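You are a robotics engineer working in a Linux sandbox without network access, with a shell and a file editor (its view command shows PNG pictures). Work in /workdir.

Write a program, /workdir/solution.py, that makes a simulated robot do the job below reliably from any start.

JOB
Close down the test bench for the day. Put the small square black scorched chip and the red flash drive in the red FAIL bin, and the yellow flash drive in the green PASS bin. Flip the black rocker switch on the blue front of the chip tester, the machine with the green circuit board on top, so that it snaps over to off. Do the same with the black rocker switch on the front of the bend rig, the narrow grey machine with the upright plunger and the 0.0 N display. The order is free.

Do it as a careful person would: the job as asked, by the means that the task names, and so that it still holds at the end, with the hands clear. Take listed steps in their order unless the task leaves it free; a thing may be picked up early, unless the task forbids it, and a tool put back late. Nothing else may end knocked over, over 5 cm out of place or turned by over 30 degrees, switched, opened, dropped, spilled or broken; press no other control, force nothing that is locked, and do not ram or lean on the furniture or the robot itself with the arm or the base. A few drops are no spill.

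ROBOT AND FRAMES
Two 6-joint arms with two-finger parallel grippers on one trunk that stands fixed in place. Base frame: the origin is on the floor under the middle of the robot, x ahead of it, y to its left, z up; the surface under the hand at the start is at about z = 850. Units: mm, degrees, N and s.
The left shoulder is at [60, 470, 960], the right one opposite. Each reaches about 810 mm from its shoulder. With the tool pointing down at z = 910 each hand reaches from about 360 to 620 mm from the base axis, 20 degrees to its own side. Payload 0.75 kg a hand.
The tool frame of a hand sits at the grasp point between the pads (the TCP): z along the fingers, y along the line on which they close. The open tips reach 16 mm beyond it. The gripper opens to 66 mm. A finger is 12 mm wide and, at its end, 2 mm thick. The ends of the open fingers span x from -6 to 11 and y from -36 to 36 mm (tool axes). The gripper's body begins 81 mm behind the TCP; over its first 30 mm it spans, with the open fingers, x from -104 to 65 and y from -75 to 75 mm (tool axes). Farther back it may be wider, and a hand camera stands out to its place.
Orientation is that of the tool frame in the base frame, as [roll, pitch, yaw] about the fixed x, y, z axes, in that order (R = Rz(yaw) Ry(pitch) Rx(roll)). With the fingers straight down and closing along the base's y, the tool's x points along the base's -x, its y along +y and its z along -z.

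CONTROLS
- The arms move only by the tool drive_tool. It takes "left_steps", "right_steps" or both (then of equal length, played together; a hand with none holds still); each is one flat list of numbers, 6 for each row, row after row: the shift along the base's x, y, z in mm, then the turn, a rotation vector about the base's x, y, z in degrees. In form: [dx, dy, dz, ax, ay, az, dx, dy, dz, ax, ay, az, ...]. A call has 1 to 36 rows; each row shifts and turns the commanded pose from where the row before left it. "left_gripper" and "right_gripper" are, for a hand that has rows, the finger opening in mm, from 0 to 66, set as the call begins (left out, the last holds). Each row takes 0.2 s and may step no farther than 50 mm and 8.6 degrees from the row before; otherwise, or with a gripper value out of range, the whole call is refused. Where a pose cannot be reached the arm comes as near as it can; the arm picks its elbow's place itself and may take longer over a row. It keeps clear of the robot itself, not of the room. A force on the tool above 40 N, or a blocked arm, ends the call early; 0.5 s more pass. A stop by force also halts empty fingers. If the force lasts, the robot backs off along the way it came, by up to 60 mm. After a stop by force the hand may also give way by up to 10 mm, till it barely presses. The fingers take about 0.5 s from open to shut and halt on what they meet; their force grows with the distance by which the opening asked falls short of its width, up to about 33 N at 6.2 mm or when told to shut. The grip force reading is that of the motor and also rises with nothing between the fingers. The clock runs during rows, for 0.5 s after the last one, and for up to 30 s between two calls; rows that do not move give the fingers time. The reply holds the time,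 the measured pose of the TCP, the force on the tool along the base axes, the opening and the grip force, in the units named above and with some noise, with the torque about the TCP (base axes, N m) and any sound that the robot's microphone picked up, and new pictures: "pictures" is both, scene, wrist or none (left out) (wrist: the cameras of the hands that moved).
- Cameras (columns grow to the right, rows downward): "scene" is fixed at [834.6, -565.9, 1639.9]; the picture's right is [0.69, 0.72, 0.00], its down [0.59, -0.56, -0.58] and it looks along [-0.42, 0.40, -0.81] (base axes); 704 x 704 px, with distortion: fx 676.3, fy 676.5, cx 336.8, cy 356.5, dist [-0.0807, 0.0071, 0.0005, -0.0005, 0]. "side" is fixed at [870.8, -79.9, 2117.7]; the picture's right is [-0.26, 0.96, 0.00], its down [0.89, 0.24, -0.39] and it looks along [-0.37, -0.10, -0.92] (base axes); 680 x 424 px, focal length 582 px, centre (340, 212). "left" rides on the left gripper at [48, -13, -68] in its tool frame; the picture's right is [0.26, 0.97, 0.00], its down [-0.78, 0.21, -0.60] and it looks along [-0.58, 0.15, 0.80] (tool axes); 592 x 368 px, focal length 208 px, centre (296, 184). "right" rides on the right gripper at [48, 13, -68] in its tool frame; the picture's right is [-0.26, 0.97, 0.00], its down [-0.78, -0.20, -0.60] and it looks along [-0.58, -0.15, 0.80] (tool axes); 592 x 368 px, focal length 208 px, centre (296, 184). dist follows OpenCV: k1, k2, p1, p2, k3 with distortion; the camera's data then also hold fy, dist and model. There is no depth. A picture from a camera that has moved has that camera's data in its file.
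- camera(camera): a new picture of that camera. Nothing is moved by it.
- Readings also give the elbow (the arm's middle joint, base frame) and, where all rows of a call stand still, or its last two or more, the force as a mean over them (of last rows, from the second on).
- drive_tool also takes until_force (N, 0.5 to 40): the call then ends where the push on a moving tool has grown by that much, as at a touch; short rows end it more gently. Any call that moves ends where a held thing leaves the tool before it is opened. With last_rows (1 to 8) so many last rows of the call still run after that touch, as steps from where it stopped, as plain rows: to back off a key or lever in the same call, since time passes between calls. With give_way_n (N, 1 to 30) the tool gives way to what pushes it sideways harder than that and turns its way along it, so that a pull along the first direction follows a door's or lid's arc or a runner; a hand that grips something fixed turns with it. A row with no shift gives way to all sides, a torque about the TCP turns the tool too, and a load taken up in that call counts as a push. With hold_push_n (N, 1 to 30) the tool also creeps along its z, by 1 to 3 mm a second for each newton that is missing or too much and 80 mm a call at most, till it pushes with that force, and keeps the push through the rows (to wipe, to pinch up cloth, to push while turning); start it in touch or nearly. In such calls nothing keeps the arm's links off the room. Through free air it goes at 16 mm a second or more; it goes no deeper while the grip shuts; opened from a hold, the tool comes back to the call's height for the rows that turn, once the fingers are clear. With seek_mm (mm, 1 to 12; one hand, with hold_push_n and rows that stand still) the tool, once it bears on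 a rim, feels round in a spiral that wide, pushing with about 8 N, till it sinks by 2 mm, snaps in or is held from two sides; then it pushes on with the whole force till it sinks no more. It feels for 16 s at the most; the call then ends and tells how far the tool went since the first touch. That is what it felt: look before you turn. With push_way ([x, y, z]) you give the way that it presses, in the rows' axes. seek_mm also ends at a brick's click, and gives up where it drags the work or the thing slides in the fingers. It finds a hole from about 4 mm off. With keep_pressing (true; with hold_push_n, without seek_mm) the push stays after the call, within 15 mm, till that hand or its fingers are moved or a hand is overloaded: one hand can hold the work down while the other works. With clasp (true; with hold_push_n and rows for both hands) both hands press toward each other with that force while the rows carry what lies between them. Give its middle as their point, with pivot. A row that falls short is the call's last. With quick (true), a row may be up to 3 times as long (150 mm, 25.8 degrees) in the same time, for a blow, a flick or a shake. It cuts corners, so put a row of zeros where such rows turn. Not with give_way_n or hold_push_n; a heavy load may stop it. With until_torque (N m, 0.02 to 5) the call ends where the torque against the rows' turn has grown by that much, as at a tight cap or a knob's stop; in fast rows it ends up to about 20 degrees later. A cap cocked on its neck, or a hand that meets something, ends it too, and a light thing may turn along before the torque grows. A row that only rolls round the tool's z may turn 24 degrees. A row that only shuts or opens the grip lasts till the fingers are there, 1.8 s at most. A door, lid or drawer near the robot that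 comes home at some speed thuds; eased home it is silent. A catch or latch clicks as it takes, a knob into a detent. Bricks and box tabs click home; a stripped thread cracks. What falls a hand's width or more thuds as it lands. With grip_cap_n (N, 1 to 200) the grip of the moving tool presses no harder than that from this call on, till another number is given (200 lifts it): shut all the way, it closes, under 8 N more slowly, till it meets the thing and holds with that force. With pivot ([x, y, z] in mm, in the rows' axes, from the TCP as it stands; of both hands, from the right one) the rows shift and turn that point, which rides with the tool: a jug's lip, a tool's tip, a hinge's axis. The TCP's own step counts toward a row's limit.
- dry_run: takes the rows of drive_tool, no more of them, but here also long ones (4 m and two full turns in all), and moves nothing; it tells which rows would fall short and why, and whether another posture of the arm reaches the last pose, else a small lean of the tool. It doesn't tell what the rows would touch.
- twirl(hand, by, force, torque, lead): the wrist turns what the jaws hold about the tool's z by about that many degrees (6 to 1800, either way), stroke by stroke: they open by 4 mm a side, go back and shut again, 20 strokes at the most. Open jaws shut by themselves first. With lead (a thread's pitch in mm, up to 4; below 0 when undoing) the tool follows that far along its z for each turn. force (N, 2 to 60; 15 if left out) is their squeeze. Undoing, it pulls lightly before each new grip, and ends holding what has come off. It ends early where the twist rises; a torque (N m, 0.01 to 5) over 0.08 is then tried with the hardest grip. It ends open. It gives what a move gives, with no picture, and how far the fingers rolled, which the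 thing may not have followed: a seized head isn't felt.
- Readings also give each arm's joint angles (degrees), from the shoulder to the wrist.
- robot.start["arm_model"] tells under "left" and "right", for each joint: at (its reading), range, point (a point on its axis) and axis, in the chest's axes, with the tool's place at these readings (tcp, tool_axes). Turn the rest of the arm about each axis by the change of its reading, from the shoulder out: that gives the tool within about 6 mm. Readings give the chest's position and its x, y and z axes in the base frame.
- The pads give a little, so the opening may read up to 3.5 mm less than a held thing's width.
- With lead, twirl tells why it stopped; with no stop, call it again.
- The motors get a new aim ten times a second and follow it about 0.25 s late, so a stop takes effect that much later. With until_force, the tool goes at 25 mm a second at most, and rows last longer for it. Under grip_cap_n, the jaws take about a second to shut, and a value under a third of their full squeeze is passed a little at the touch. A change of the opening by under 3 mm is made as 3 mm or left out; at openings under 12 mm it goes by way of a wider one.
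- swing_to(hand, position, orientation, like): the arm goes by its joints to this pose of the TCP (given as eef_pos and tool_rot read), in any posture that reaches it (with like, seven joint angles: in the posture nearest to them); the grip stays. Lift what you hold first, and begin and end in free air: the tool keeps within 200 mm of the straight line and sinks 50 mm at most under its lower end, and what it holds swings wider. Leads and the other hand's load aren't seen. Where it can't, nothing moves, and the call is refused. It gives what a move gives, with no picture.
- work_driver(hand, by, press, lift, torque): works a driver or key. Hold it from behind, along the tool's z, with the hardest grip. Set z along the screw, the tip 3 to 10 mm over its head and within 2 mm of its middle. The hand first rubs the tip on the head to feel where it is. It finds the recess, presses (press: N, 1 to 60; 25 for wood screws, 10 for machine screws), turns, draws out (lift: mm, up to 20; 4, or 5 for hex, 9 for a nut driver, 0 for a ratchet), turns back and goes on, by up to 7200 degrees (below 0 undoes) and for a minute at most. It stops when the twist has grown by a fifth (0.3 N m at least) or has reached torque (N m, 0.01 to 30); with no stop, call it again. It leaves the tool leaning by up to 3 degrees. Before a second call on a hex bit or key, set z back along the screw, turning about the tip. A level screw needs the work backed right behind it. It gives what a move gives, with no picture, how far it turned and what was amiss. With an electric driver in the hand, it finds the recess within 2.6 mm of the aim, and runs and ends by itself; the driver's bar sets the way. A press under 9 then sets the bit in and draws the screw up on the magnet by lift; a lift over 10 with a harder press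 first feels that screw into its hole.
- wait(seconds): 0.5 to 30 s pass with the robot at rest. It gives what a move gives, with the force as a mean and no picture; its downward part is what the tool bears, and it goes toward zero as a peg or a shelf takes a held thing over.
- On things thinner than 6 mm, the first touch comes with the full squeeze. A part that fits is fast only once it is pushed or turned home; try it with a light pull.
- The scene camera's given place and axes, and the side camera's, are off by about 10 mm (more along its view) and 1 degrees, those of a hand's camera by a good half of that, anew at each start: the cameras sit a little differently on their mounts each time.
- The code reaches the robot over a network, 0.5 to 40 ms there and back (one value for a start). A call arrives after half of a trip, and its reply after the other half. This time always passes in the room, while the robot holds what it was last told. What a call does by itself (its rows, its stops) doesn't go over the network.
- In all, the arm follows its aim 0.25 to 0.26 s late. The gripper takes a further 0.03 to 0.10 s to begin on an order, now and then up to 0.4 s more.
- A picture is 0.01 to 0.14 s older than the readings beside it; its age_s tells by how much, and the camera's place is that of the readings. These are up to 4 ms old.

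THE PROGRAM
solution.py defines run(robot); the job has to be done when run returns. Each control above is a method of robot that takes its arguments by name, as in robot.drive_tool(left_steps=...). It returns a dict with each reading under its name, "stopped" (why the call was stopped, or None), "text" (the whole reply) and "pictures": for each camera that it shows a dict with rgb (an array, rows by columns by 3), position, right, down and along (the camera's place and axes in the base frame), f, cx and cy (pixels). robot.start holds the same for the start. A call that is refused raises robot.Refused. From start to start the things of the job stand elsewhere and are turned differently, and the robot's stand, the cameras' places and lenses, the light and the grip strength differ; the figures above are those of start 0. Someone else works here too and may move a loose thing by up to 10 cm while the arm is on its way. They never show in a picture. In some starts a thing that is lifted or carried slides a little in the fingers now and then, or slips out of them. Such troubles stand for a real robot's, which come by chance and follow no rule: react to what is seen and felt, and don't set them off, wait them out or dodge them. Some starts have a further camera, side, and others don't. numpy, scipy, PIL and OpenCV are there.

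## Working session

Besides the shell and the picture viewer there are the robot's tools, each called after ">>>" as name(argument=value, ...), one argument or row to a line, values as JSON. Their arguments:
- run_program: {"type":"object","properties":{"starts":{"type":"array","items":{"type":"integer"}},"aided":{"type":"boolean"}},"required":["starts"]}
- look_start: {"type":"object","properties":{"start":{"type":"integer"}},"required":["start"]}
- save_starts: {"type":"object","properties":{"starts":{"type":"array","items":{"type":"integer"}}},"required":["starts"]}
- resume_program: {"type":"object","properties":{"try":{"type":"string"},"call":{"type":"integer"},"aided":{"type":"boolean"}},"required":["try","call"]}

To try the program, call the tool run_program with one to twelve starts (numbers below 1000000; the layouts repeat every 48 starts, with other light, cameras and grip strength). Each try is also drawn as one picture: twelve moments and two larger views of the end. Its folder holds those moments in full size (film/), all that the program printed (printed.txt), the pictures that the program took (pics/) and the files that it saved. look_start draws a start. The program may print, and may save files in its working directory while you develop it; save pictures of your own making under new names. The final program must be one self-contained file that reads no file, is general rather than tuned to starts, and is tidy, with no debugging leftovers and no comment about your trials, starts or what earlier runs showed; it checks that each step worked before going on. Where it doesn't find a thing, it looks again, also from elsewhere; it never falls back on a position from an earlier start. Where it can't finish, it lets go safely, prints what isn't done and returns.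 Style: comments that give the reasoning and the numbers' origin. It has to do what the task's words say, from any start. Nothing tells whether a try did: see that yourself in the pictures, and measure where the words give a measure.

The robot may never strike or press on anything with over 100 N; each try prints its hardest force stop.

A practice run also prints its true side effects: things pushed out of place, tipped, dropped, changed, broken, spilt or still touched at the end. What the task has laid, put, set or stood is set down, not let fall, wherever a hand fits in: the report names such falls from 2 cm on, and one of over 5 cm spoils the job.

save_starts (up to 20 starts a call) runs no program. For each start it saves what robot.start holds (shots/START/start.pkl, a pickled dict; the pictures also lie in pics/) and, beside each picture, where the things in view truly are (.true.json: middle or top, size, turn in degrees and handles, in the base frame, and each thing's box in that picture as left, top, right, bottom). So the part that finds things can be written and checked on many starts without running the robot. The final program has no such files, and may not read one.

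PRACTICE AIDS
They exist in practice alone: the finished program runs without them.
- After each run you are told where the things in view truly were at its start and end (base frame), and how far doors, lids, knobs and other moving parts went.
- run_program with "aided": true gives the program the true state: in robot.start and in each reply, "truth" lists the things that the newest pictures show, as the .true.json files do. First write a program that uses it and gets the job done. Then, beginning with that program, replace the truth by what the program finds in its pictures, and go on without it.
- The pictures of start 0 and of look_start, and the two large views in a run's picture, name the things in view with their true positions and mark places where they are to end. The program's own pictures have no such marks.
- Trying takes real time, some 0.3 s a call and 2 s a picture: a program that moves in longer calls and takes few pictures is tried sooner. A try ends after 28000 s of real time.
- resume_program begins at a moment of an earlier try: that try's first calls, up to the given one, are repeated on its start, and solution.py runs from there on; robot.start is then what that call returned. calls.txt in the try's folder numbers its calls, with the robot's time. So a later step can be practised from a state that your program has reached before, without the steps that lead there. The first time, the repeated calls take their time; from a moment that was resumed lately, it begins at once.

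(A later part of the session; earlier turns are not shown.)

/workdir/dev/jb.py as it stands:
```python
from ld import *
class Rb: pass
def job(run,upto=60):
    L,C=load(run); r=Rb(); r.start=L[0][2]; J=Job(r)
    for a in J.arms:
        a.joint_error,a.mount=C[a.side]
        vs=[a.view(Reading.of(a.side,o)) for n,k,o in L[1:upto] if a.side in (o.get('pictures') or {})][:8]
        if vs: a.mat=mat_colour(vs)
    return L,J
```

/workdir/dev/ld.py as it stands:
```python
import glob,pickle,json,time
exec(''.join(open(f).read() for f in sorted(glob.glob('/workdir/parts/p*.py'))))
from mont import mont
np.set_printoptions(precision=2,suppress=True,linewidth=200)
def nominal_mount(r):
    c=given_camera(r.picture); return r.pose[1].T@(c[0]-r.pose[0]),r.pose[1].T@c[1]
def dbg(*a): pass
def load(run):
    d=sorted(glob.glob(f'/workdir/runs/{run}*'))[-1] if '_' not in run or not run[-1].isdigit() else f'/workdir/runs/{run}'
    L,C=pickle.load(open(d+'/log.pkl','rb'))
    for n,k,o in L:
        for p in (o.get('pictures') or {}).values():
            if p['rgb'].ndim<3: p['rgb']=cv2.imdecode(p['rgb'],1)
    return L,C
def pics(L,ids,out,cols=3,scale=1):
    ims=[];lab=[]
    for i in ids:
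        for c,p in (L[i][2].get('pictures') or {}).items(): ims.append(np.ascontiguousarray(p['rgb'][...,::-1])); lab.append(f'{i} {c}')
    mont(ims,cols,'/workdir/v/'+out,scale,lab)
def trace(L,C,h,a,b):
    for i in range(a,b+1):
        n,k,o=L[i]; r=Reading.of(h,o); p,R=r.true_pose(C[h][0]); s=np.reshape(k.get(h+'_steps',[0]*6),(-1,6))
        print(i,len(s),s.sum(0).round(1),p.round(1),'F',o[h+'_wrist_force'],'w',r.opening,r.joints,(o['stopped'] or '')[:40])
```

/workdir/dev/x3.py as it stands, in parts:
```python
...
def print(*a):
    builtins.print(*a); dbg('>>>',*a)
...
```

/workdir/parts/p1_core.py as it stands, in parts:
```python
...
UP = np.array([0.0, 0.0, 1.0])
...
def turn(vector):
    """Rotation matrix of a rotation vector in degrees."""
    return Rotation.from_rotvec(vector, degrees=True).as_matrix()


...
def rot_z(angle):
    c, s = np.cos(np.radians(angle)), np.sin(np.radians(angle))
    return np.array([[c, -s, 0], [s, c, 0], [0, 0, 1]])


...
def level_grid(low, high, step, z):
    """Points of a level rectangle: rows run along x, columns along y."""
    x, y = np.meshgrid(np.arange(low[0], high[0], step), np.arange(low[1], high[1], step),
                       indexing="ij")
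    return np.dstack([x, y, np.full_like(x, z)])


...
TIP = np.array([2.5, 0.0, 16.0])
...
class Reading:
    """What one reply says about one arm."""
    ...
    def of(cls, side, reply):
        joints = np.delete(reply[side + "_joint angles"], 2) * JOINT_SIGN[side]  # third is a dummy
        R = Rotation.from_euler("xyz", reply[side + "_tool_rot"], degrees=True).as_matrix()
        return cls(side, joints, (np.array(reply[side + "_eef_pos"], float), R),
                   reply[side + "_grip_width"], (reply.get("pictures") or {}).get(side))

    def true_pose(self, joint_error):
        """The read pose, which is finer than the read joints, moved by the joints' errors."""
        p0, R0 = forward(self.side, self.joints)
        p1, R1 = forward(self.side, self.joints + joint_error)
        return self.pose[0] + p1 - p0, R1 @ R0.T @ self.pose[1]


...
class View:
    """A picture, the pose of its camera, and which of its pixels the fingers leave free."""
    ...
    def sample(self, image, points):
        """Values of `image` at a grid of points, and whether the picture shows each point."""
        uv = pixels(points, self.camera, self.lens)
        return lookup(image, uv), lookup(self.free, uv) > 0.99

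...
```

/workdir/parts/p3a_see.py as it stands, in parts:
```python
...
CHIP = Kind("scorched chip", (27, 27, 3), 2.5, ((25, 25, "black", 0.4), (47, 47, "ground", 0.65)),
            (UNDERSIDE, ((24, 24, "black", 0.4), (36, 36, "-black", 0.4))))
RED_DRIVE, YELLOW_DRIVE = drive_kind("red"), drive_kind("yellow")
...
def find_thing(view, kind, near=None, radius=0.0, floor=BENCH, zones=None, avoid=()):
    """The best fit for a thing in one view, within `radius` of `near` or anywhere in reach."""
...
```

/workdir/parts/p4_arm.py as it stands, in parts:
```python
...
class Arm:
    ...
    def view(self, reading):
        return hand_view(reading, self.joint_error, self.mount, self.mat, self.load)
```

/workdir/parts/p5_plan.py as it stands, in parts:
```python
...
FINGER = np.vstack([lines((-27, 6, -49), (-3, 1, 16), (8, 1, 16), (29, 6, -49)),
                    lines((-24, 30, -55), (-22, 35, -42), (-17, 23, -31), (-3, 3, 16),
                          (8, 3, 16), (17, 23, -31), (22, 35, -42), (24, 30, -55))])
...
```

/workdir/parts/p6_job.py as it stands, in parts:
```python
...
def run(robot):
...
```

```bash
cd /workdir/dev; cat > t_slide.py <<'EOF'
from jb import *
import sys
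from multiprocessing import Pool
def one(run):
    L,J=job(run); out=[]
    for i,(n,k,o) in enumerate(L):
        for a in J.arms:
            s=a.side
            if k.get(s+'_gripper')==0 and 15<o[s+'_grip_width']<28 and s in (L[i-1][2].get('pictures') or {}):
                w=o[s+'_grip_width']; j=i; last=None
                while j<len(L) and abs(L[j][2][s+'_grip_width']-w)<2:
                    if s in (L[j][2].get('pictures') or {}): last=j
                    j+=1
                    while j<len(L) and s+'_grip_width' not in L[j][2]: j+=1
                if last is None: out.append('drop'); continue
                if a.mat is None: continue
                r0=Reading.of(s,L[i-1][2]); v0=a.view(r0); p,R=r0.true_pose(a.joint_error); tip=p+R@TIP
                fl=(p+FINGER*[1,0,1]@R.T)[:,2].min()
                f=max((find_thing(v0,kd,tip[:2],15,fl) for kd in ([CHIP] if w>22 else [RED_DRIVE,YELLOW_DRIVE])),key=lambda f:f.score)
                hx,hy=(11,10) if w>22 else (20,7)
                g=level_grid((-hx,-hy),(hx,hy),0.5,0.0); c=np.r_[f.place,fl+f.kind.size[2]]
                A=v0.sample(v0.shades,g@rot_z(f.yaw).T+c)[0]; A=A-A.mean((0,1))
                v1=View(L[last][2]['pictures'][s],v0.camera)
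                c1=c-R[:,1]*((c-tip)@R[:,1])
                def cost(x):
                    B=v1.sample(v1.shades,g@(turn(x[4]*R[:,1])@rot_z(f.yaw+x[3])).T+c1+x[0]*np.cross(R[:,1],-UP)+x[1]*R[:,1]+x[2]*UP)[0]; B=B-B.mean((0,1))
                    return -(A*B).sum()/np.sqrt((A*A).sum()*(B*B).sum())
                st=min(([x,y,z,t,0] for x in range(-6,7,2) for y in(-2,0,2) for z in(0,-3,-6) for t in(-12,-6,-3,0,3,6,12)),key=cost)
                m=minimize(cost,st,method='Nelder-Mead',options=dict(initial_simplex=np.array(st)+np.r_[np.zeros((1,5)),np.eye(5)*1.5],xatol=.05,fatol=1e-5))
                out.append(f'{f.kind.name[0]} x{m.x[0]:5.1f} z{m.x[2]:5.1f} p{m.x[4]:4.0f} ({-m.fun:.2f})')
    return run[:3]+'/'+run[9:].ljust(3)+' | '.join(out)
if __name__=='__main__':
    cv2.setNumThreads(1)
    runs=[d.split('/')[-1] for r in sys.argv[1:] for d in sorted(glob.glob(f'/workdir/runs/{r}_*'))]
    print('\n'.join(Pool(2).map(one,runs)))
EOF
timeout 570 python3 t_slide.py 013 022 026
```

```text
013/10 s x  0.5 z -0.9 p  -1 (0.88) | r x -0.1 z -0.5 p  -1 (0.98) | y x  1.0 z  1.4 p   2 (0.74)
013/11 s x  0.5 z -0.1 p  -1 (0.97) | r x -0.3 z -1.1 p  -2 (0.87) | y x  0.5 z -0.5 p   5 (0.80)
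013/12 s x  0.3 z -2.8 p   2 (0.75) | r x -0.7 z -3.8 p  -1 (0.91) | y x  1.4 z  2.4 p   2 (0.73)
013/13 s x  0.5 z -1.1 p  -1 (0.83) | r x  1.3 z -4.7 p  -4 (0.63) | y x  0.7 z -1.9 p  -2 (0.78)
013/14 s x -0.2 z  0.3 p   1 (0.97) | r x  0.1 z -0.1 p  -0 (0.99) | y x  0.9 z -2.0 p  -2 (0.76)
013/5  drop | s x  0.5 z  0.5 p  -1 (0.75) | r x  0.4 z -0.0 p  -2 (0.72) | y x  2.0 z  0.7 p  -0 (0.84)
022/15 y x  0.3 z -0.0 p  -0 (0.83) | s x  0.4 z -0.3 p   1 (0.92) | r x -0.2 z -1.0 p  -2 (0.76)
022/16 y x  0.8 z  0.2 p  -0 (0.83) | s x  0.8 z -0.2 p  -0 (0.95) | r x  0.3 z  0.0 p   0 (0.93)
022/17 y x  0.4 z  0.1 p  -0 (0.59) | s x -0.1 z -1.0 p  -0 (0.70) | r x -0.9 z  1.4 p  -2 (0.93)
022/18 y x  0.7 z  0.2 p   0 (0.64) | s x -0.2 z -0.7 p   0 (0.81) | r x -1.1 z -1.4 p  -3 (0.94)
022/19 y x  0.6 z  0.1 p   1 (0.91) | s x  0.1 z -0.7 p  -1 (0.97) | r x  0.9 z -2.0 p  -2 (0.92)
022/20 y x -0.5 z -0.9 p  -2 (0.93) | s x  0.3 z -0.4 p   1 (0.80) | r x  0.1 z  0.1 p  -1 (0.94)
022/24 y x -0.3 z -0.2 p  -2 (0.79) | y x  0.3 z  0.2 p  -1 (0.80) | s x -4.3 z -4.2 p -10 (0.73) | r x  0.2 z  0.3 p   0 (0.71)
022/31 y x -0.2 z -0.3 p  -0 (0.89) | drop | r x -0.1 z -0.9 p  -3 (0.83)
026/23 y x  0.4 z -0.3 p  -1 (0.94) | s x  0.6 z -0.0 p  -0 (0.94) | r x  0.3 z  0.0 p  -0 (0.96)
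026/25 y x -0.5 z -0.7 p  -1 (0.96) | s x  0.4 z  0.1 p   1 (0.85) | r x  0.5 z  0.2 p  -0 (0.82)
026/26 y x  0.5 z  0.3 p   0 (0.88) | s x  0.5 z -0.5 p  -2 (0.97) | r x -0.3 z -0.9 p  -2 (0.98)
026/27 y x  0.3 z  0.2 p  -0 (0.93) | s x  0.8 z -1.7 p   0 (0.92) | r x  0.3 z  0.1 p  -0 (0.93)
026/29 y x -0.4 z -1.3 p  -3 (0.84) | s x  0.8 z  0.2 p   0 (0.97) | r x -0.4 z -2.4 p  -3 (0.97)
026/32 y x  0.5 z  0.2 p   0 (0.84) | s x -0.0 z -0.9 p  -1 (0.91) | r x  0.1 z  0.1 p   0 (0.92)
026/34 y x  0.4 z -0.0 p   0 (0.92) | s x  0.1 z  0.1 p   1 (0.96) | r x  0.3 z  0.0 p  -0 (0.97)
026/35 y x  0.6 z  1.7 p   2 (0.75) | drop | r x  1.3 z -0.2 p   1 (0.92)
026/36 y x  0.4 z  0.5 p  -1 (0.69) | s x  0.4 z -0.2 p   1 (0.92) | r x  0.1 z -0.3 p  -2 (0.91)
026/37 y x  0.6 z -0.2 p  -1 (0.63) | s x -0.9 z -2.2 p  -1 (0.61) | r x  0.3 z -3.5 p  -5 (0.61)
026/38 y x  0.4 z -0.0 p  -1 (0.79) | s x  0.8 z -0.2 p  -0 (0.73) | r x  1.4 z  0.3 p  -0 (0.85)
026/39 y x -0.3 z -2.4 p   1 (0.90) | s x  0.4 z -0.0 p   1 (0.84) | r x  0.3 z  0.3 p  -0 (0.67)
```

```bash
cd /workdir && wc -l parts/* && cat mk.sh mkfinal.sh && cat parts/p6_job.py
```

```text
  232 parts/p1_core.py
  158 parts/p2_calib.py
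  185 parts/p3a_see.py
  125 parts/p3b_panel.py
  125 parts/p4_arm.py
  327 parts/p5_plan.py
  588 parts/p6_job.py
 1740 total
cd /workdir; cat parts/p*.py dev/x3.py > solution.py; python3 -m py_compile solution.py
cd /workdir; cat parts/p*.py | grep -v 'dbg(' > solution.py; python3 -m py_compile solution.py; awk 'length>100{print FILENAME": "FNR" too long"}' solution.py; wc -l solution.py


# ---------------------------------------------------------------- the job

KINDS = (FAIL_BIN, PASS_BIN, CHIP, RED_DRIVE, YELLOW_DRIVE)
# The chip is the hardest to hold: it goes once there is more room, and while its bin is empty.
SORTING = ((YELLOW_DRIVE, PASS_BIN), (CHIP, FAIL_BIN), (RED_DRIVE, FAIL_BIN))
MOVED = 130.0  # a thing may be moved by 10 cm, and two cameras may disagree by 3 cm
NO_WAY, RELAY, NEW_ARM = 1e3, 60.0, 20.0  # costs, on the scale of the plans
# Camera height, yaw, lean and way of the lean for the calibration: each wrist joint swings wide.
SURVEY = ((300, 0, 10, 0), (245, 50, 5, 60), (240, -50, 10, -60), (190, 20, 30, 0),
          (260, -25, 25, -50), (280, -60, 0, 0), (300, 30, 20, 70), (200, 65, 10, 0))
# Views of one thing, the second from more nearly overhead; past a load, the camera looks aside.
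LOOKS = ((300,), (220, 35, -15, 0))
LOADED_LOOKS = ((300, 0, 0, 0, 17, 28), (300, 0, 0, 0, 17, -28))
ALL_OVER = np.array([(360, 50), (600, 100), (620, 380), (560, 680), (380, 650), (400, 330)])


class Job:
    """What is known about the bench, and the steps that act on it."""

    def __init__(self, robot):
        self.robot = robot
        self.arms = [Arm(robot, side) for side in SHOULDER]
        self.known = {}  # each kind of loose thing, where it was last seen or put
        self.trace = {}  # where each was last known for certain, even if it is missing since
        self.doubted = {kind: [] for kind in KINDS}  # places that a closer look ruled out
        self.wide = []  # the fixed cameras' pictures, till a hand moves again
        self.focus = np.array([550.0, 0.0])  # the middle of the work, once the chip is found
        self.relays = []  # which arm has put which thing down for the other one
        self.fallen = set()  # what has slipped from the fingers and not been set down since
        self.upset = set()  # what may no longer lie face up
        self.turnings = 0  # tries at righting the chip
        self.done = set()

    # ------------------------------------------------------------ getting about

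    def room(self, arm, without=None):
        return Room([thing for kind, thing in self.known.items() if kind is not without],
                    list(arm.panels.values()))

    def bins(self):
        return [self.known[kind] for kind in BINS if kind in self.known]

    def other(self, arm):
        return self.arms[arm is self.arms[0]]

    def nearest(self, place):
        """The arm to look at a place with; one that is at work already is worth 15 cm."""
        return min(self.arms, key=lambda arm: np.linalg.norm(place[:2] - SHOULDER[arm.side][:2])
                   - 150 * arm.calibrated)

    def check_load(self, arm):
        """A load has left the fingers if they have closed further than its width allows."""
        if arm.load and arm.reply["stopped"]:
            arm.drive([STILL] * 3)
        if arm.load and arm.reading.opening < arm.load.width / 2:
            kind, arm.load = arm.load.kind, None
            self.remember(Found(kind, arm.pose[0][:2], 0.0, 0.0))
            self.fallen.add(kind)
            self.upset.add(kind)
            raise Setback(f"the {kind.name} left the fingers")

    def go(self, arm, path, **options):
        stopped = arm.follow(path, **options)
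        self.check_load(arm)
        if stopped:
            raise Setback(f"the {arm.side} arm was stopped")

    def rise(self, arm):
        """Bring the fingertips and their load up to where they clear the bins."""
        for _ in range(3):
            p, R = arm.pose
            lowest = p[2] + np.min(np.vstack([TIP, arm.load.outline if arm.load else TIP]) @ R[2])
            if lowest > TRAVEL_LEVEL - 12:
                break
            arm.follow([raised(arm.side, (p, R), TRAVEL_LEVEL - lowest)], pace=15)
            self.check_load(arm)

    def travel(self, arm, goal, grip=None):
        """Through free air, with the other arm out of the way."""
        self.park(self.other(arm))
        self.move(arm, goal, grip)

    def move(self, arm, goal, grip=None):
        self.wide = []
        self.rise(arm)
        if min(self.room(arm).clearance(pose, OPEN) for pose in arm.sweep(goal)) < ENOUGH_ROOM:
            # The hand is 20 cm long across: turn it well away from the machines.
            self.go(arm, [raised(arm.side, (arm.pose[0] - [70, 0, 0], arm.pose[1]), 40)])
            self.go(arm, arm.sweep(raised(arm.side, (goal[0] - [70, 0, 0], goal[1]), 40)))
        self.go(arm, arm.sweep(goal), grip=grip)

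    def park(self, arm):
        """Ahead of its shoulder and 20 cm up, a hand is clear of the work and of the view."""
        rest = SHOULDER[arm.side] + [290, 0, 100], tool_turn(0)
        if arm.miss(rest) > 35:
            self.move(arm, rest)

    # ------------------------------------------------------------ looking

    def calibrate(self, arm):
        """Survey the bench toward the work, which also shows the machines behind it."""
        if arm.calibrated:
            return
        shoulder = SHOULDER[arm.side][:2]
        way = np.clip(bearing(self.focus - shoulder), -35, 35)  # further round lies no bench
        readings = []
        for reach, way in ((520, way), (430, way / 3)):
            centre = shoulder + reach * rot_z(way)[:2, 0]
            for look in SURVEY:
                pose = viewpoint(arm.side, self.room(arm), np.r_[centre, BENCH], *look)
                if pose is not None:
                    self.travel(arm, pose, OPEN)
                    arm.look()
                    readings.append(arm.reading)
            mount = fit_mount(readings, arm.mount)
            error, spots = fit_joint_errors(readings, mount or arm.mount, centre)
            dbg('cal', arm.side, len(readings), mount and mount[0], error, spots)
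            if mount and spots > 80:
                break
        # A fit that rests on a handful of spots is worse than none.
        arm.mount, arm.joint_error, arm.calibrated = mount or arm.mount, error * (spots > 30), True
        views = [arm.view(reading) for reading in readings]
        arm.mat = mat_colour(views)
        self.note_panels(arm, views)

    def note_panels(self, arm, views):
        for machine in (TESTER, RIG):
            if machine not in arm.panels:
                panel = find_panel(views, machine)
                dbg('panel', machine.name, panel.place, round(panel.yaw, 1), round(panel.score, 2))
                if panel.score > 0.67:  # the fronts score about 0.8, their neighbours below 0.6
                    arm.panels[machine] = panel

    def match(self, view, kind, near, radius, floor=BENCH, zones=None):
        """The best fit for a thing on one level. After a mishap it may lie any way up."""
        avoid = self.doubted[kind] if floor == BENCH else ()
        fits = [find_thing(view, kind, near, radius, floor, zones, avoid)]
        for zones in kind.overturned if kind in self.upset and fits[0].score < SURE else ():
            fit = find_thing(view, kind, near, radius, floor, zones, avoid)
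            # A plainer pattern says less.
            fits.append(replace(fit, score=0.9 * fit.score, face_down=zones is UNDERSIDE))
        return max(fits, key=lambda fit: fit.score)

    def spot(self, view, kind, near=None, radius=0.0):
        """The best fit for a thing, on the bench or in a bin."""
        fits = [self.match(view, kind, near, radius)]
        for box in self.bins() if kind not in BINS else ():
            if near is None or beyond_outline(box, near) < radius:
                zones = LABEL_ON_RED if (kind, box.kind) == (RED_DRIVE, FAIL_BIN) else None
                place, reach = (near, radius) if 0 < radius < 80 else (box.place, 80)
                fit = self.match(view, kind, place, reach, BIN_FLOOR, zones)
                if shows_floor(view, box, fit.place):
                    fit.within = box.kind if box.view is view else None
                    fits = [f for f in fits if beyond_outline(box, f.place) > 0] + [fit]
        return max(fits, key=lambda fit: fit.score)

    def remember(self, thing):
        self.known[thing.kind], self.trace[thing.kind] = thing, thing.place

    def take_stock(self, view, wanted=None):
        """Renew the place of all that a view shows well, the bins first. A small thing counts
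        as moved only if it is the one that the view was taken for."""
        for kind in [kind for kind in KINDS if kind in self.known]:
            radius = MOVED if kind is wanted or kind in BINS else 40
            fit = self.spot(view, kind, self.known[kind].place, radius)
            if fit.score >= SURE or kind is wanted: dbg('   see', kind.name, fit.place, round(fit.yaw), round(fit.score, 2), fit.within and fit.within.name)
            if fit.score >= (SURE if kind in self.trace else CERTAIN):
                self.remember(fit)

    def inspect(self, arm, kind):
        """Measure a thing, and what is round it, from above with the arm that is going to act."""
        self.calibrate(arm)
        last = self.known[kind]
        for look in LOADED_LOOKS if arm.load else LOOKS:
            pose = viewpoint(arm.side, self.room(arm), np.r_[last.place, BENCH], *look)
            if pose is not None:
                self.travel(arm, pose, None if arm.load else OPEN)
                self.take_stock(arm.look(), kind)
                if self.known[kind] is not last:
                    return self.known[kind]
        del self.known[kind]
        if last.view:
            self.doubted[kind].append(last.place)
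        raise Setback(f"the {kind.name} is not where it was thought to be")

    def wide_views(self):
        if not self.wide:
            for arm in self.arms:
                self.park(arm)
            names = [name for name in ("scene", "side") if name in self.robot.start["pictures"]]
< truncated lines 237-345 >
...Go down in stages, looking at each, since the thing may be moved at any time."""
        kind, plan = thing.kind, plan or self.grasp_plan(arm, thing)
        if plan is None:
            if self.grasp_plan(self.other(arm), thing) is None:
                self.draw_clear(arm, thing)
            raise Setback(f"the {arm.side} hand had no room to take the {kind.name}")
        dbg('grasp', plan.cost, plan.pose[0], plan.opening, inverse(arm.side, plan.pose))
        self.travel(arm, plan.above, plan.opening)
        arm.settle(plan.above, 4)
        shift = np.zeros(3)
        for share in (1, 0.45, 0.18, 0):
            p, R = between(plan.pose, plan.above, share)
            if share == 0:
                height = arm.land((p + shift, R), touch=True)
                dbg('landed', height)
                if height > 10:
                    raise Setback(f"something is in the way beside the {kind.name}")
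                arm.ground = height
            elif share < 1:
                self.go(arm, [(p + shift, R)], pace=12)
            view = arm.look()
            fit = self.spot(view, kind, thing.place + shift[:2], 25)
            dbg('  close', share, fit.place - thing.place, round(fit.yaw - thing.yaw), round(fit.score, 2), arm.pose[0] - p - shift)
            # Along a low line of sight, a few mm of error in height look like a large shift.
            off = np.r_[fit.place - thing.place, 0]
            sight = np.r_[fit.place, fit.floor] - view.camera[0]
            off -= sight * (off @ sight) / (sight @ sight)
            shift[:2] = off[:2]
            if fit.score < PLAUSIBLE or np.linalg.norm(off) > 11:
                raise Setback(f"the {kind.name} has moved")
        arm.set_grip(0)
        # The pads give by up to 3.5 mm; any other width is not the thing, or not squarely.
        dbg('width', arm.reading.opening)
        widths = kind.size[1:2] if kind is CHIP else kind.size[1:]  # a drive may lie on its side
        if not any(-5 < arm.reading.opening - width < 4 for width in widths):
            arm.set_grip(plan.opening)
            self.upset.add(kind)
            raise Setback(f"the fingers missed the {kind.name}")
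        arm.load, arm.grasp = replace(Load.of(fit, arm.pose), width=arm.reading.opening), plan
        del self.known[kind]
        self.rise(arm)

    def set_down(self, arm, plan, floor, is_clear):
        """Lower the load, with a look at each stage, and let go of it."""
        dbg('release', plan.cost, plan.pose[0], inverse(arm.side, plan.pose))
        self.travel(arm, plan.above)
        for share in (1, 0.5):
            if share < 1:
                self.go(arm, [between(plan.pose, plan.above, share)], pace=18)
            if not is_clear(arm.look()):
                raise Setback(f"the place for the {arm.load.kind.name} has changed")
        self.go(arm, [between(plan.pose, plan.above, 0.2)], pace=12)
        height = arm.land((plan.pose[0] + arm.ground * UP, plan.pose[1]), touch=False)
        dbg('landed', height)
        self.check_load(arm)
        if height > 15:
            raise Setback(f"the {arm.load.kind.name} does not get down")
        self.let_go(arm, floor, plan.opening)
        self.go(arm, [between(plan.pose, plan.above, 0.5), plan.above], pace=15)

    def let_go(self, arm, floor, opening):
        self.remember(arm.load.lying(arm.pose, floor))
        self.fallen.discard(arm.load.kind)
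        arm.load = None
        arm.set_grip(opening)

    def put_on_bench(self, arm, taker):
        """Set the load on bare mat, where the arm `taker` can easily pick it up again."""
        views, room = self.wide_views(), self.room(arm)
        patch = level_grid((-55, -55), (56, 56), 5.0, 0.0)
        spots, choices = [], []
        for spot in level_grid((270, -600), (560, 601), 20.0, BENCH).reshape(-1, 3):
            far = max(np.linalg.norm(spot - SHOULDER[a.side]) for a in (arm, taker))
            gap = min([beyond_outline(thing, spot) for thing in room.things], default=100)
            bare = max(mat_share(view, spot + patch, unseen=0) for view in views)
            spots.append((max(far - 540, 380 - far, 0) / 2 + max(90 - gap, 0) + 300 * (1 - bare),
                          *spot))
        for spot in sorted(spots)[:36:3]:
            if choices and min(cost for cost, _, _ in choices) < spot[0] + 30:
                break
            plan = plan_release(arm.side, room, [spot], arm.load)
            grasp = plan and self.grasp_plan(taker, arm.load.lying(plan.pose, BENCH))
            if grasp:
                choices.append((plan.cost + grasp.cost, plan, spot[1:] + 0.6 * patch))
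        if not choices:
            raise Setback(f"there is no free place for the {arm.load.kind.name}")
        _, plan, around = min(choices, key=lambda choice: choice[0])
        self.set_down(arm, plan, BENCH, lambda view: mat_share(view, around) > 0.8)

    def advance(self, kind, bin_kind):
        """Bring a thing one step nearer to its bin; true once it has been seen lying in it."""
        box = self.locate(bin_kind)
        arm = next((arm for arm in self.arms if arm.load), None)
        if arm is None:
            thing = self.locate(kind)
            if thing.within is not bin_kind and beyond_outline(box, thing.place) < 0:
                thing = self.inspect(self.nearest(box.place), kind)
            if thing.within is bin_kind:
                return True
            arm, passing_on = self.choose_arm(thing, self.known[bin_kind])
            if not passing_on:
                self.inspect(arm, bin_kind)
            thing = self.inspect(arm, kind)
            if thing.face_down and self.turnings < 3 and self.turn_over(arm, thing):
                return False
            self.pick(arm, thing)
        elif self.bin_plan(arm, arm.load, box):
            self.inspect(arm, bin_kind)
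        box = self.known[bin_kind]
        plan, relay = self.bin_plan(arm, arm.load, box), self.relay_cost(arm, kind, box)
        if plan and plan.cost <= relay:
            if box.view.hand != arm.side:
                return False
            self.set_down(arm, plan, BIN_FLOOR, lambda view: bin_is_there(view, box))
        else:
            # If neither arm can bin it as it is held, a new grip from a better angle may do.
            self.put_on_bench(arm, self.other(arm) if relay < NO_WAY else arm)
            self.relays.append((arm, kind))
        return False

    def sort(self, kind, bin_kind):
        self.done.discard(kind)
        for _ in range(12):
            with attempt():
                if self.advance(kind, bin_kind):
                    self.done.add(kind)
                    return
        for arm in self.arms:
            self.empty_hand(arm)

    def check_bins(self):
        """Someone else works here too: see that all is still where it was put, and have another
        go at what is not. A chip that the red drive has come to lie on can't be seen again."""
        covered = ({CHIP, RED_DRIVE} <= self.done
                   and beyond_outline(self.known[RED_DRIVE], self.known[CHIP].place) < 25)
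        steps = [step for step in SORTING if not (covered and step[0] is CHIP)]
        for kind in self.done.intersection(kind for kind, _ in steps):
            self.known[kind].within = None
        for step in steps:
            self.sort(*step)

    def empty_hand(self, arm):
        """Put down what is still held: on free mat, or failing that where it was picked up."""
        for _ in range(3):
            if arm.load:
                with attempt():
                    self.put_on_bench(arm, arm)
        if arm.load:
            arm.follow(arm.sweep(arm.grasp.above))
            arm.land(arm.grasp.pose, touch=False)
            self.let_go(arm, BENCH, arm.grasp.opening)

    # ------------------------------------------------------------ switching off

    def find_front(self, arm, machine):
        """A machine's front as one arm measures it; if its survey missed it, it looks again."""
        self.calibrate(arm)
        outward, views = np.sign(SHOULDER[arm.side][1]), []
        for y in (0, 200, 400, 600):
            pose = viewpoint(arm.side, self.room(arm), np.array([700, y * outward, BENCH]),
                             height=220, lean=25, aim=30)
            if machine not in arm.panels and pose is not None:
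                self.travel(arm, pose, OPEN)
                views.append(arm.look())
                self.note_panels(arm, views[-2:])
        return arm.panels.get(machine)

    def press_plan(self, machine):
        """The arm that gets at a machine's rocker best, and how."""
        things = list(self.known.values())
        arm = next((arm for arm in self.arms if machine in arm.panels), self.nearest(self.focus))
        panel = self.find_front(arm, machine) or self.find_front(self.other(arm), machine)
        if panel:
            arm = min(self.arms, key=lambda arm: plan_press(arm.side, things, panel).cost
                      + NEW_ARM * (not arm.calibrated))
            panel = self.find_front(arm, machine)
        if not panel:
            raise Setback(f"the front of the {machine.name} has not been seen well")
        return arm, plan_press(arm.side, things, panel)

    def display(self, arm, machine):
        """How much lettering a machine's display shows, seen between the open fingers."""
        u0, u1, z0, z1 = machine.display
        middle = on_panel(arm.panels[machine], np.array((u0 + u1) / 2), np.array((z0 + z1) / 2))
        pose = viewpoint(arm.side, self.room(arm), middle, height=160, lean=25, aim=33)
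        if pose is None:
            return None
        self.travel(arm, pose, OPEN)
        return lettering(arm.look(), arm.panels[machine])

    def aim(self, arm, plan, panel):
        """Bring the shut fingertips up to a rocker, measuring it again on the way."""
        self.travel(arm, plan.pose(panel, *APPROACH[0]), 50)
        for stage in APPROACH[1:3]:
            self.go(arm, [plan.pose(panel, *stage)], pace=12)
            seen = refine_panel([arm.look()], panel, 1.5, -62, yaw_too=False)
            dbg('   refine', seen.place - panel.place, round(seen.score, 2), arm.pose[0] - plan.pose(panel, *stage)[0])
            if seen.score > SURE and np.linalg.norm(seen.place - panel.place) < 15:
                panel = seen
        arm.set_grip(0)
        for stage in APPROACH[3:]:
            arm.follow([plan.pose(panel, *stage)], pace=8)
            dbg('   stage', stage, arm.pose[0] - plan.pose(panel, *stage)[0], arm.reading.joints)
        return panel

    def push(self, arm, plan, panel, touch, lead):
        """Push toward the upper half of a rocker, and tell where the nose got to.

        The first push creeps. At this reach friction alone reads 20 to 35 N, so the stop at
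        40 N may end it too soon; a later one then goes `lead` N past that touch in a single row.
        """
        way, target = plan.way(panel), plan.nose(panel, 0, 0)
        # The joints give by the square of their lever: about 2 N a mm with the wrist 16 cm over
        # the fingertips, 14 N a mm with the arm stretched out flat.
        give = (arm.pose[1][2, 2] * (HAND + TIP[2])) ** 2 / 60e3
        arm.clicked, arm.hardest, trailing = False, 0.0, 0.0
        for _ in range(25):
            nose = arm.pose[0] + arm.pose[1] @ NOSE
            left = (target - nose) @ way
            steer = np.clip(target - nose - left * way, -1.5, 1.5) * (left > 10)
            dbg('   push', round(left, 1), target - nose - left * way, round(trailing, 1), arm.reply[arm.side + '_wrist_force'])
            step = 2 if touch is None else np.clip((touch - nose) @ way + 2 + lead * give, 2, 45)
            here, (p, R) = (plan.pose(panel, left - trailing - s, 0) for s in (0, step))
            stopped = arm.drive(rows_between(here, (p + steer, R), 48) + [STILL])
            ahead = (arm.pose[0] + arm.pose[1] @ NOSE - nose) @ way
            trailing = max(trailing + step - ahead, 0)
            if arm.clicked or stopped or touch is not None or trailing > 3 + 25 * give or left < -6:
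                break
        dbg('   end', round(left - ahead, 1), 'step', round(step, 1), 'give', round(give, 2), arm.reply[arm.side + '_wrist_force'])
        return nose + max(ahead, 0) * way

    def press(self, arm, plan, machine, touch, lead):
        panel = arm.panels[machine]
        dbg('press', plan, np.hypot(*(panel.place - SHOULDER[arm.side])[:2]), lead)
        reached = self.push(arm, plan, self.aim(arm, plan, panel), touch, lead)
        # Drawing back lets the arm sag by 2 cm, so it goes up at the same time.
        p, R = arm.pose
        arm.follow([(p - 20 * plan.way(panel) + 25 * UP, R), plan.pose(panel, 90, 70)], pace=12)
        return reached if touch is None or (reached - touch) @ plan.way(panel) > 0 else touch

    def switch_off(self, machine):
        """Press, and go by the display going dark; by the click if the display can't be read."""
        lit, touch, lead = None, None, 0
        for _ in range(8):
            with attempt():
                arm, plan = self.press_plan(machine)
                lit = lit or self.display(arm, machine)
                touch = self.press(arm, plan, machine, touch, lead)
                now = self.display(arm, machine)
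                dbg('display', lit, now, arm.clicked)
                if now < lit / 2 if now is not None and lit and lit > 0.035 else arm.clicked:
                    self.done.add(machine)
                    return
                # A switch takes 25 N at most. If more has not done it, feel for it afresh.
                touch, lead = (touch, lead + 8) if arm.hardest < 72 and lead < 32 else (None, 0)

    # ------------------------------------------------------------ the whole of it

    def work(self):
        for kind in KINDS:
            with attempt():
                self.locate(kind)
        if CHIP in self.known:
            self.focus = self.known[CHIP].place - [0, 40]  # the boards lie to its right
        for kind, bin_kind in SORTING:
            self.sort(kind, bin_kind)
        for machine in (TESTER, RIG):
            self.switch_off(machine)
        self.check_bins()

    def report(self):
        open_steps = [f"the {kind.name} is not seen in the {box.name}" for kind, box in SORTING
                      if kind not in self.done]
        open_steps += [f"the {machine.name} is not seen to be off" for machine in (TESTER, RIG)
                       if machine not in self.done]
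        open_steps += [f"the {kind.name} fell into its bin instead of being set down"
                       for kind in self.fallen & self.done]
        print(f"Not done: {'; '.join(open_steps)}." if open_steps else "The bench is closed down.")


def run(robot):
    job = Job(robot)
    with attempt(robot.Refused):
        job.work()
    for step, arm in product((job.empty_hand, job.park), job.arms):
        with attempt(robot.Refused):
            step(arm)
    job.report()
```

```bash
cd /workdir && sed -n 180,300p parts/p6_job.py
```

```text
                self.take_stock(arm.look(), kind)
                if self.known[kind] is not last:
                    return self.known[kind]
        del self.known[kind]
        if last.view:
            self.doubted[kind].append(last.place)
        raise Setback(f"the {kind.name} is not where it was thought to be")

    def wide_views(self):
        if not self.wide:
            for arm in self.arms:
                self.park(arm)
            names = [name for name in ("scene", "side") if name in self.robot.start["pictures"]]
            self.wide = [View(self.robot.camera(camera=name)["pictures"][name]) for name in names]
        return self.wide

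    def hand_views(self, near):
        """Pictures from the hands: all round a place, or without one, of all that they reach."""
        for arm in self.arms if near is None else [self.nearest(near)]:
            places = (ALL_OVER * [1, np.sign(SHOULDER[arm.side][1])] if near is None
                      else near + [[0, 80], [80, 0], [0, -80], [-80, 0]])
            for place in places:
                pose = viewpoint(arm.side, self.room(arm), np.r_[place, BENCH])
                if pose is not None:
                    self.travel(arm, pose, None if arm.load else OPEN)
                    yield arm.look()

    def locate(self, kind):
        """Where a thing is; a missing one is searched near its trace, then all over the bench."""
        if kind in self.known:
            return self.known[kind]
        near, fits = self.trace.get(kind), []
        for view in self.wide_views():
            self.take_stock(view)
            fits.append(self.spot(view, kind, near, MOVED))
        if max(fit.score for fit in fits) < PLAUSIBLE or len(self.doubted[kind]) > 1:
            for view in self.hand_views(near):
                fits.append(self.spot(view, kind, near, MOVED))
                if fits[-1].score >= CERTAIN:
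                    break
        best = max(fits, key=lambda fit: fit.score)
        dbg('locate', kind.name, [(f.place, round(f.score, 2)) for f in fits])
        if best.score < PLAUSIBLE:
            self.doubted[kind] = []  # give the places that were ruled out a second chance
            self.trace.pop(kind, None)
            raise Setback(f"the {kind.name} is not to be seen")
        self.known[kind] = best
        if best.score >= CERTAIN:
            self.remember(best)
        return best

    # ------------------------------------------------------------ sorting

    def grasp_plan(self, arm, thing):
        return plan_grasp(arm.side, self.room(arm, thing.kind), thing)

    def bin_plan(self, arm, load, box):
        spots = spots_in(box, load.kind, self.trace.get(load.kind, self.focus))
        return plan_release(arm.side, self.room(arm, load.kind), spots, load)

    def relay_cost(self, arm, kind, box):
        """What it takes to pass a thing on by way of the bench, for the other arm to bin it."""
        other, upright = self.other(arm), (np.array([0, 0, BENCH + TIP[2]]), tool_turn(0, 10))
        plan = self.bin_plan(other, Load.of(Found(kind, np.zeros(2), 0, 1), upright), box)
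        again = self.relays.count((arm, kind))  # or it could go back and forth for ever
        return (plan.cost + RELAY * (1 + 3 * again) + NEW_ARM * (not other.calibrated)
                if plan else NO_WAY)

    def choose_arm(self, thing, box):
        """The arm that is to pick a thing up, and whether it then has to pass it on."""
        choices = []
        for arm in self.arms:
            grasp = self.grasp_plan(arm, thing)
            if grasp:
                plan = self.bin_plan(arm, Load.of(thing, grasp.pose), box)
                ways = (plan.cost if plan else NO_WAY), self.relay_cost(arm, thing.kind, box)
                dbg('choice', arm.side, grasp.cost, ways)
                choices.append((grasp.cost + min(ways) + NEW_ARM * (not arm.calibrated), arm,
                                ways[1] < ways[0]))
        if not choices:  # a rough place may only seem out of reach: let the nearest arm measure it
            return self.nearest(thing.place), False
        return min(choices, key=lambda choice: choice[0])[1:]

    def draw_clear(self, arm, thing):
        """Slide a thing that no pinch gets at to where one does, with the fingertips on top."""
        room = self.room(arm, thing.kind)
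        for shift in ways_out(room, thing):
            moved = replace(thing, place=thing.place + shift, view=None)
            plan = self.grasp_plan(arm, moved) and plan_slide(arm.side, room, thing, shift)
            if plan:
                dbg('slide', shift, plan.cost, plan.pose[0], inverse(arm.side, plan.pose))
                self.travel(arm, plan.above, 0)
                arm.settle(plan.above, 3)
                for share in (0.45, 0.18):
                    self.go(arm, [between(plan.pose, plan.above, share)], pace=12)
                arm.land(plan.pose, touch=True)
                p, R = arm.pose
                arm.follow([(p + np.r_[shift, 0], R)], pace=4, hold_push_n=3, push_way=[0, 0, -1])
                dbg('slid', arm.pose[0] - p, arm.reply[arm.side + '_wrist_force'])
                self.go(arm, [raised(arm.side, arm.pose, 45)], pace=12)
                self.upset.add(thing.kind)
                self.remember(replace(moved, within=None))
                return

    def turn_over(self, arm, chip):
        """Right a chip that has fallen face down: take it with the hand leaning back as far as its
        body allows, and let go of it leaning forward. False where there is no room for that."""
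        room = replace(self.room(arm, CHIP), litter=0)  # the usual margin still clears the boards
        places = [chip.place + shift for shift in [0] + ways_out(room, chip)]
        grasp = plan_grasp(arm.side, room, chip, leans=(-38,), skews=(0,))
        if grasp:  # held 5 mm off its middle, the chip hangs lower
            grasp.pose = nudged(grasp.pose, np.r_[-8 * grasp.pose[1][:2, 2], 0, 0, 0, 0])
        if not grasp or not plan_topple(arm.side, room, places, Load.of(chip, grasp.pose)):
            return False
        self.turnings += 1
        self.pick(arm, chip, grasp)
        plan = plan_topple(arm.side, room, places, arm.load) or grasp
        self.set_down(arm, plan, BENCH, lambda view: True)
        return True

    def pick(self, arm, thing, plan=None):
```

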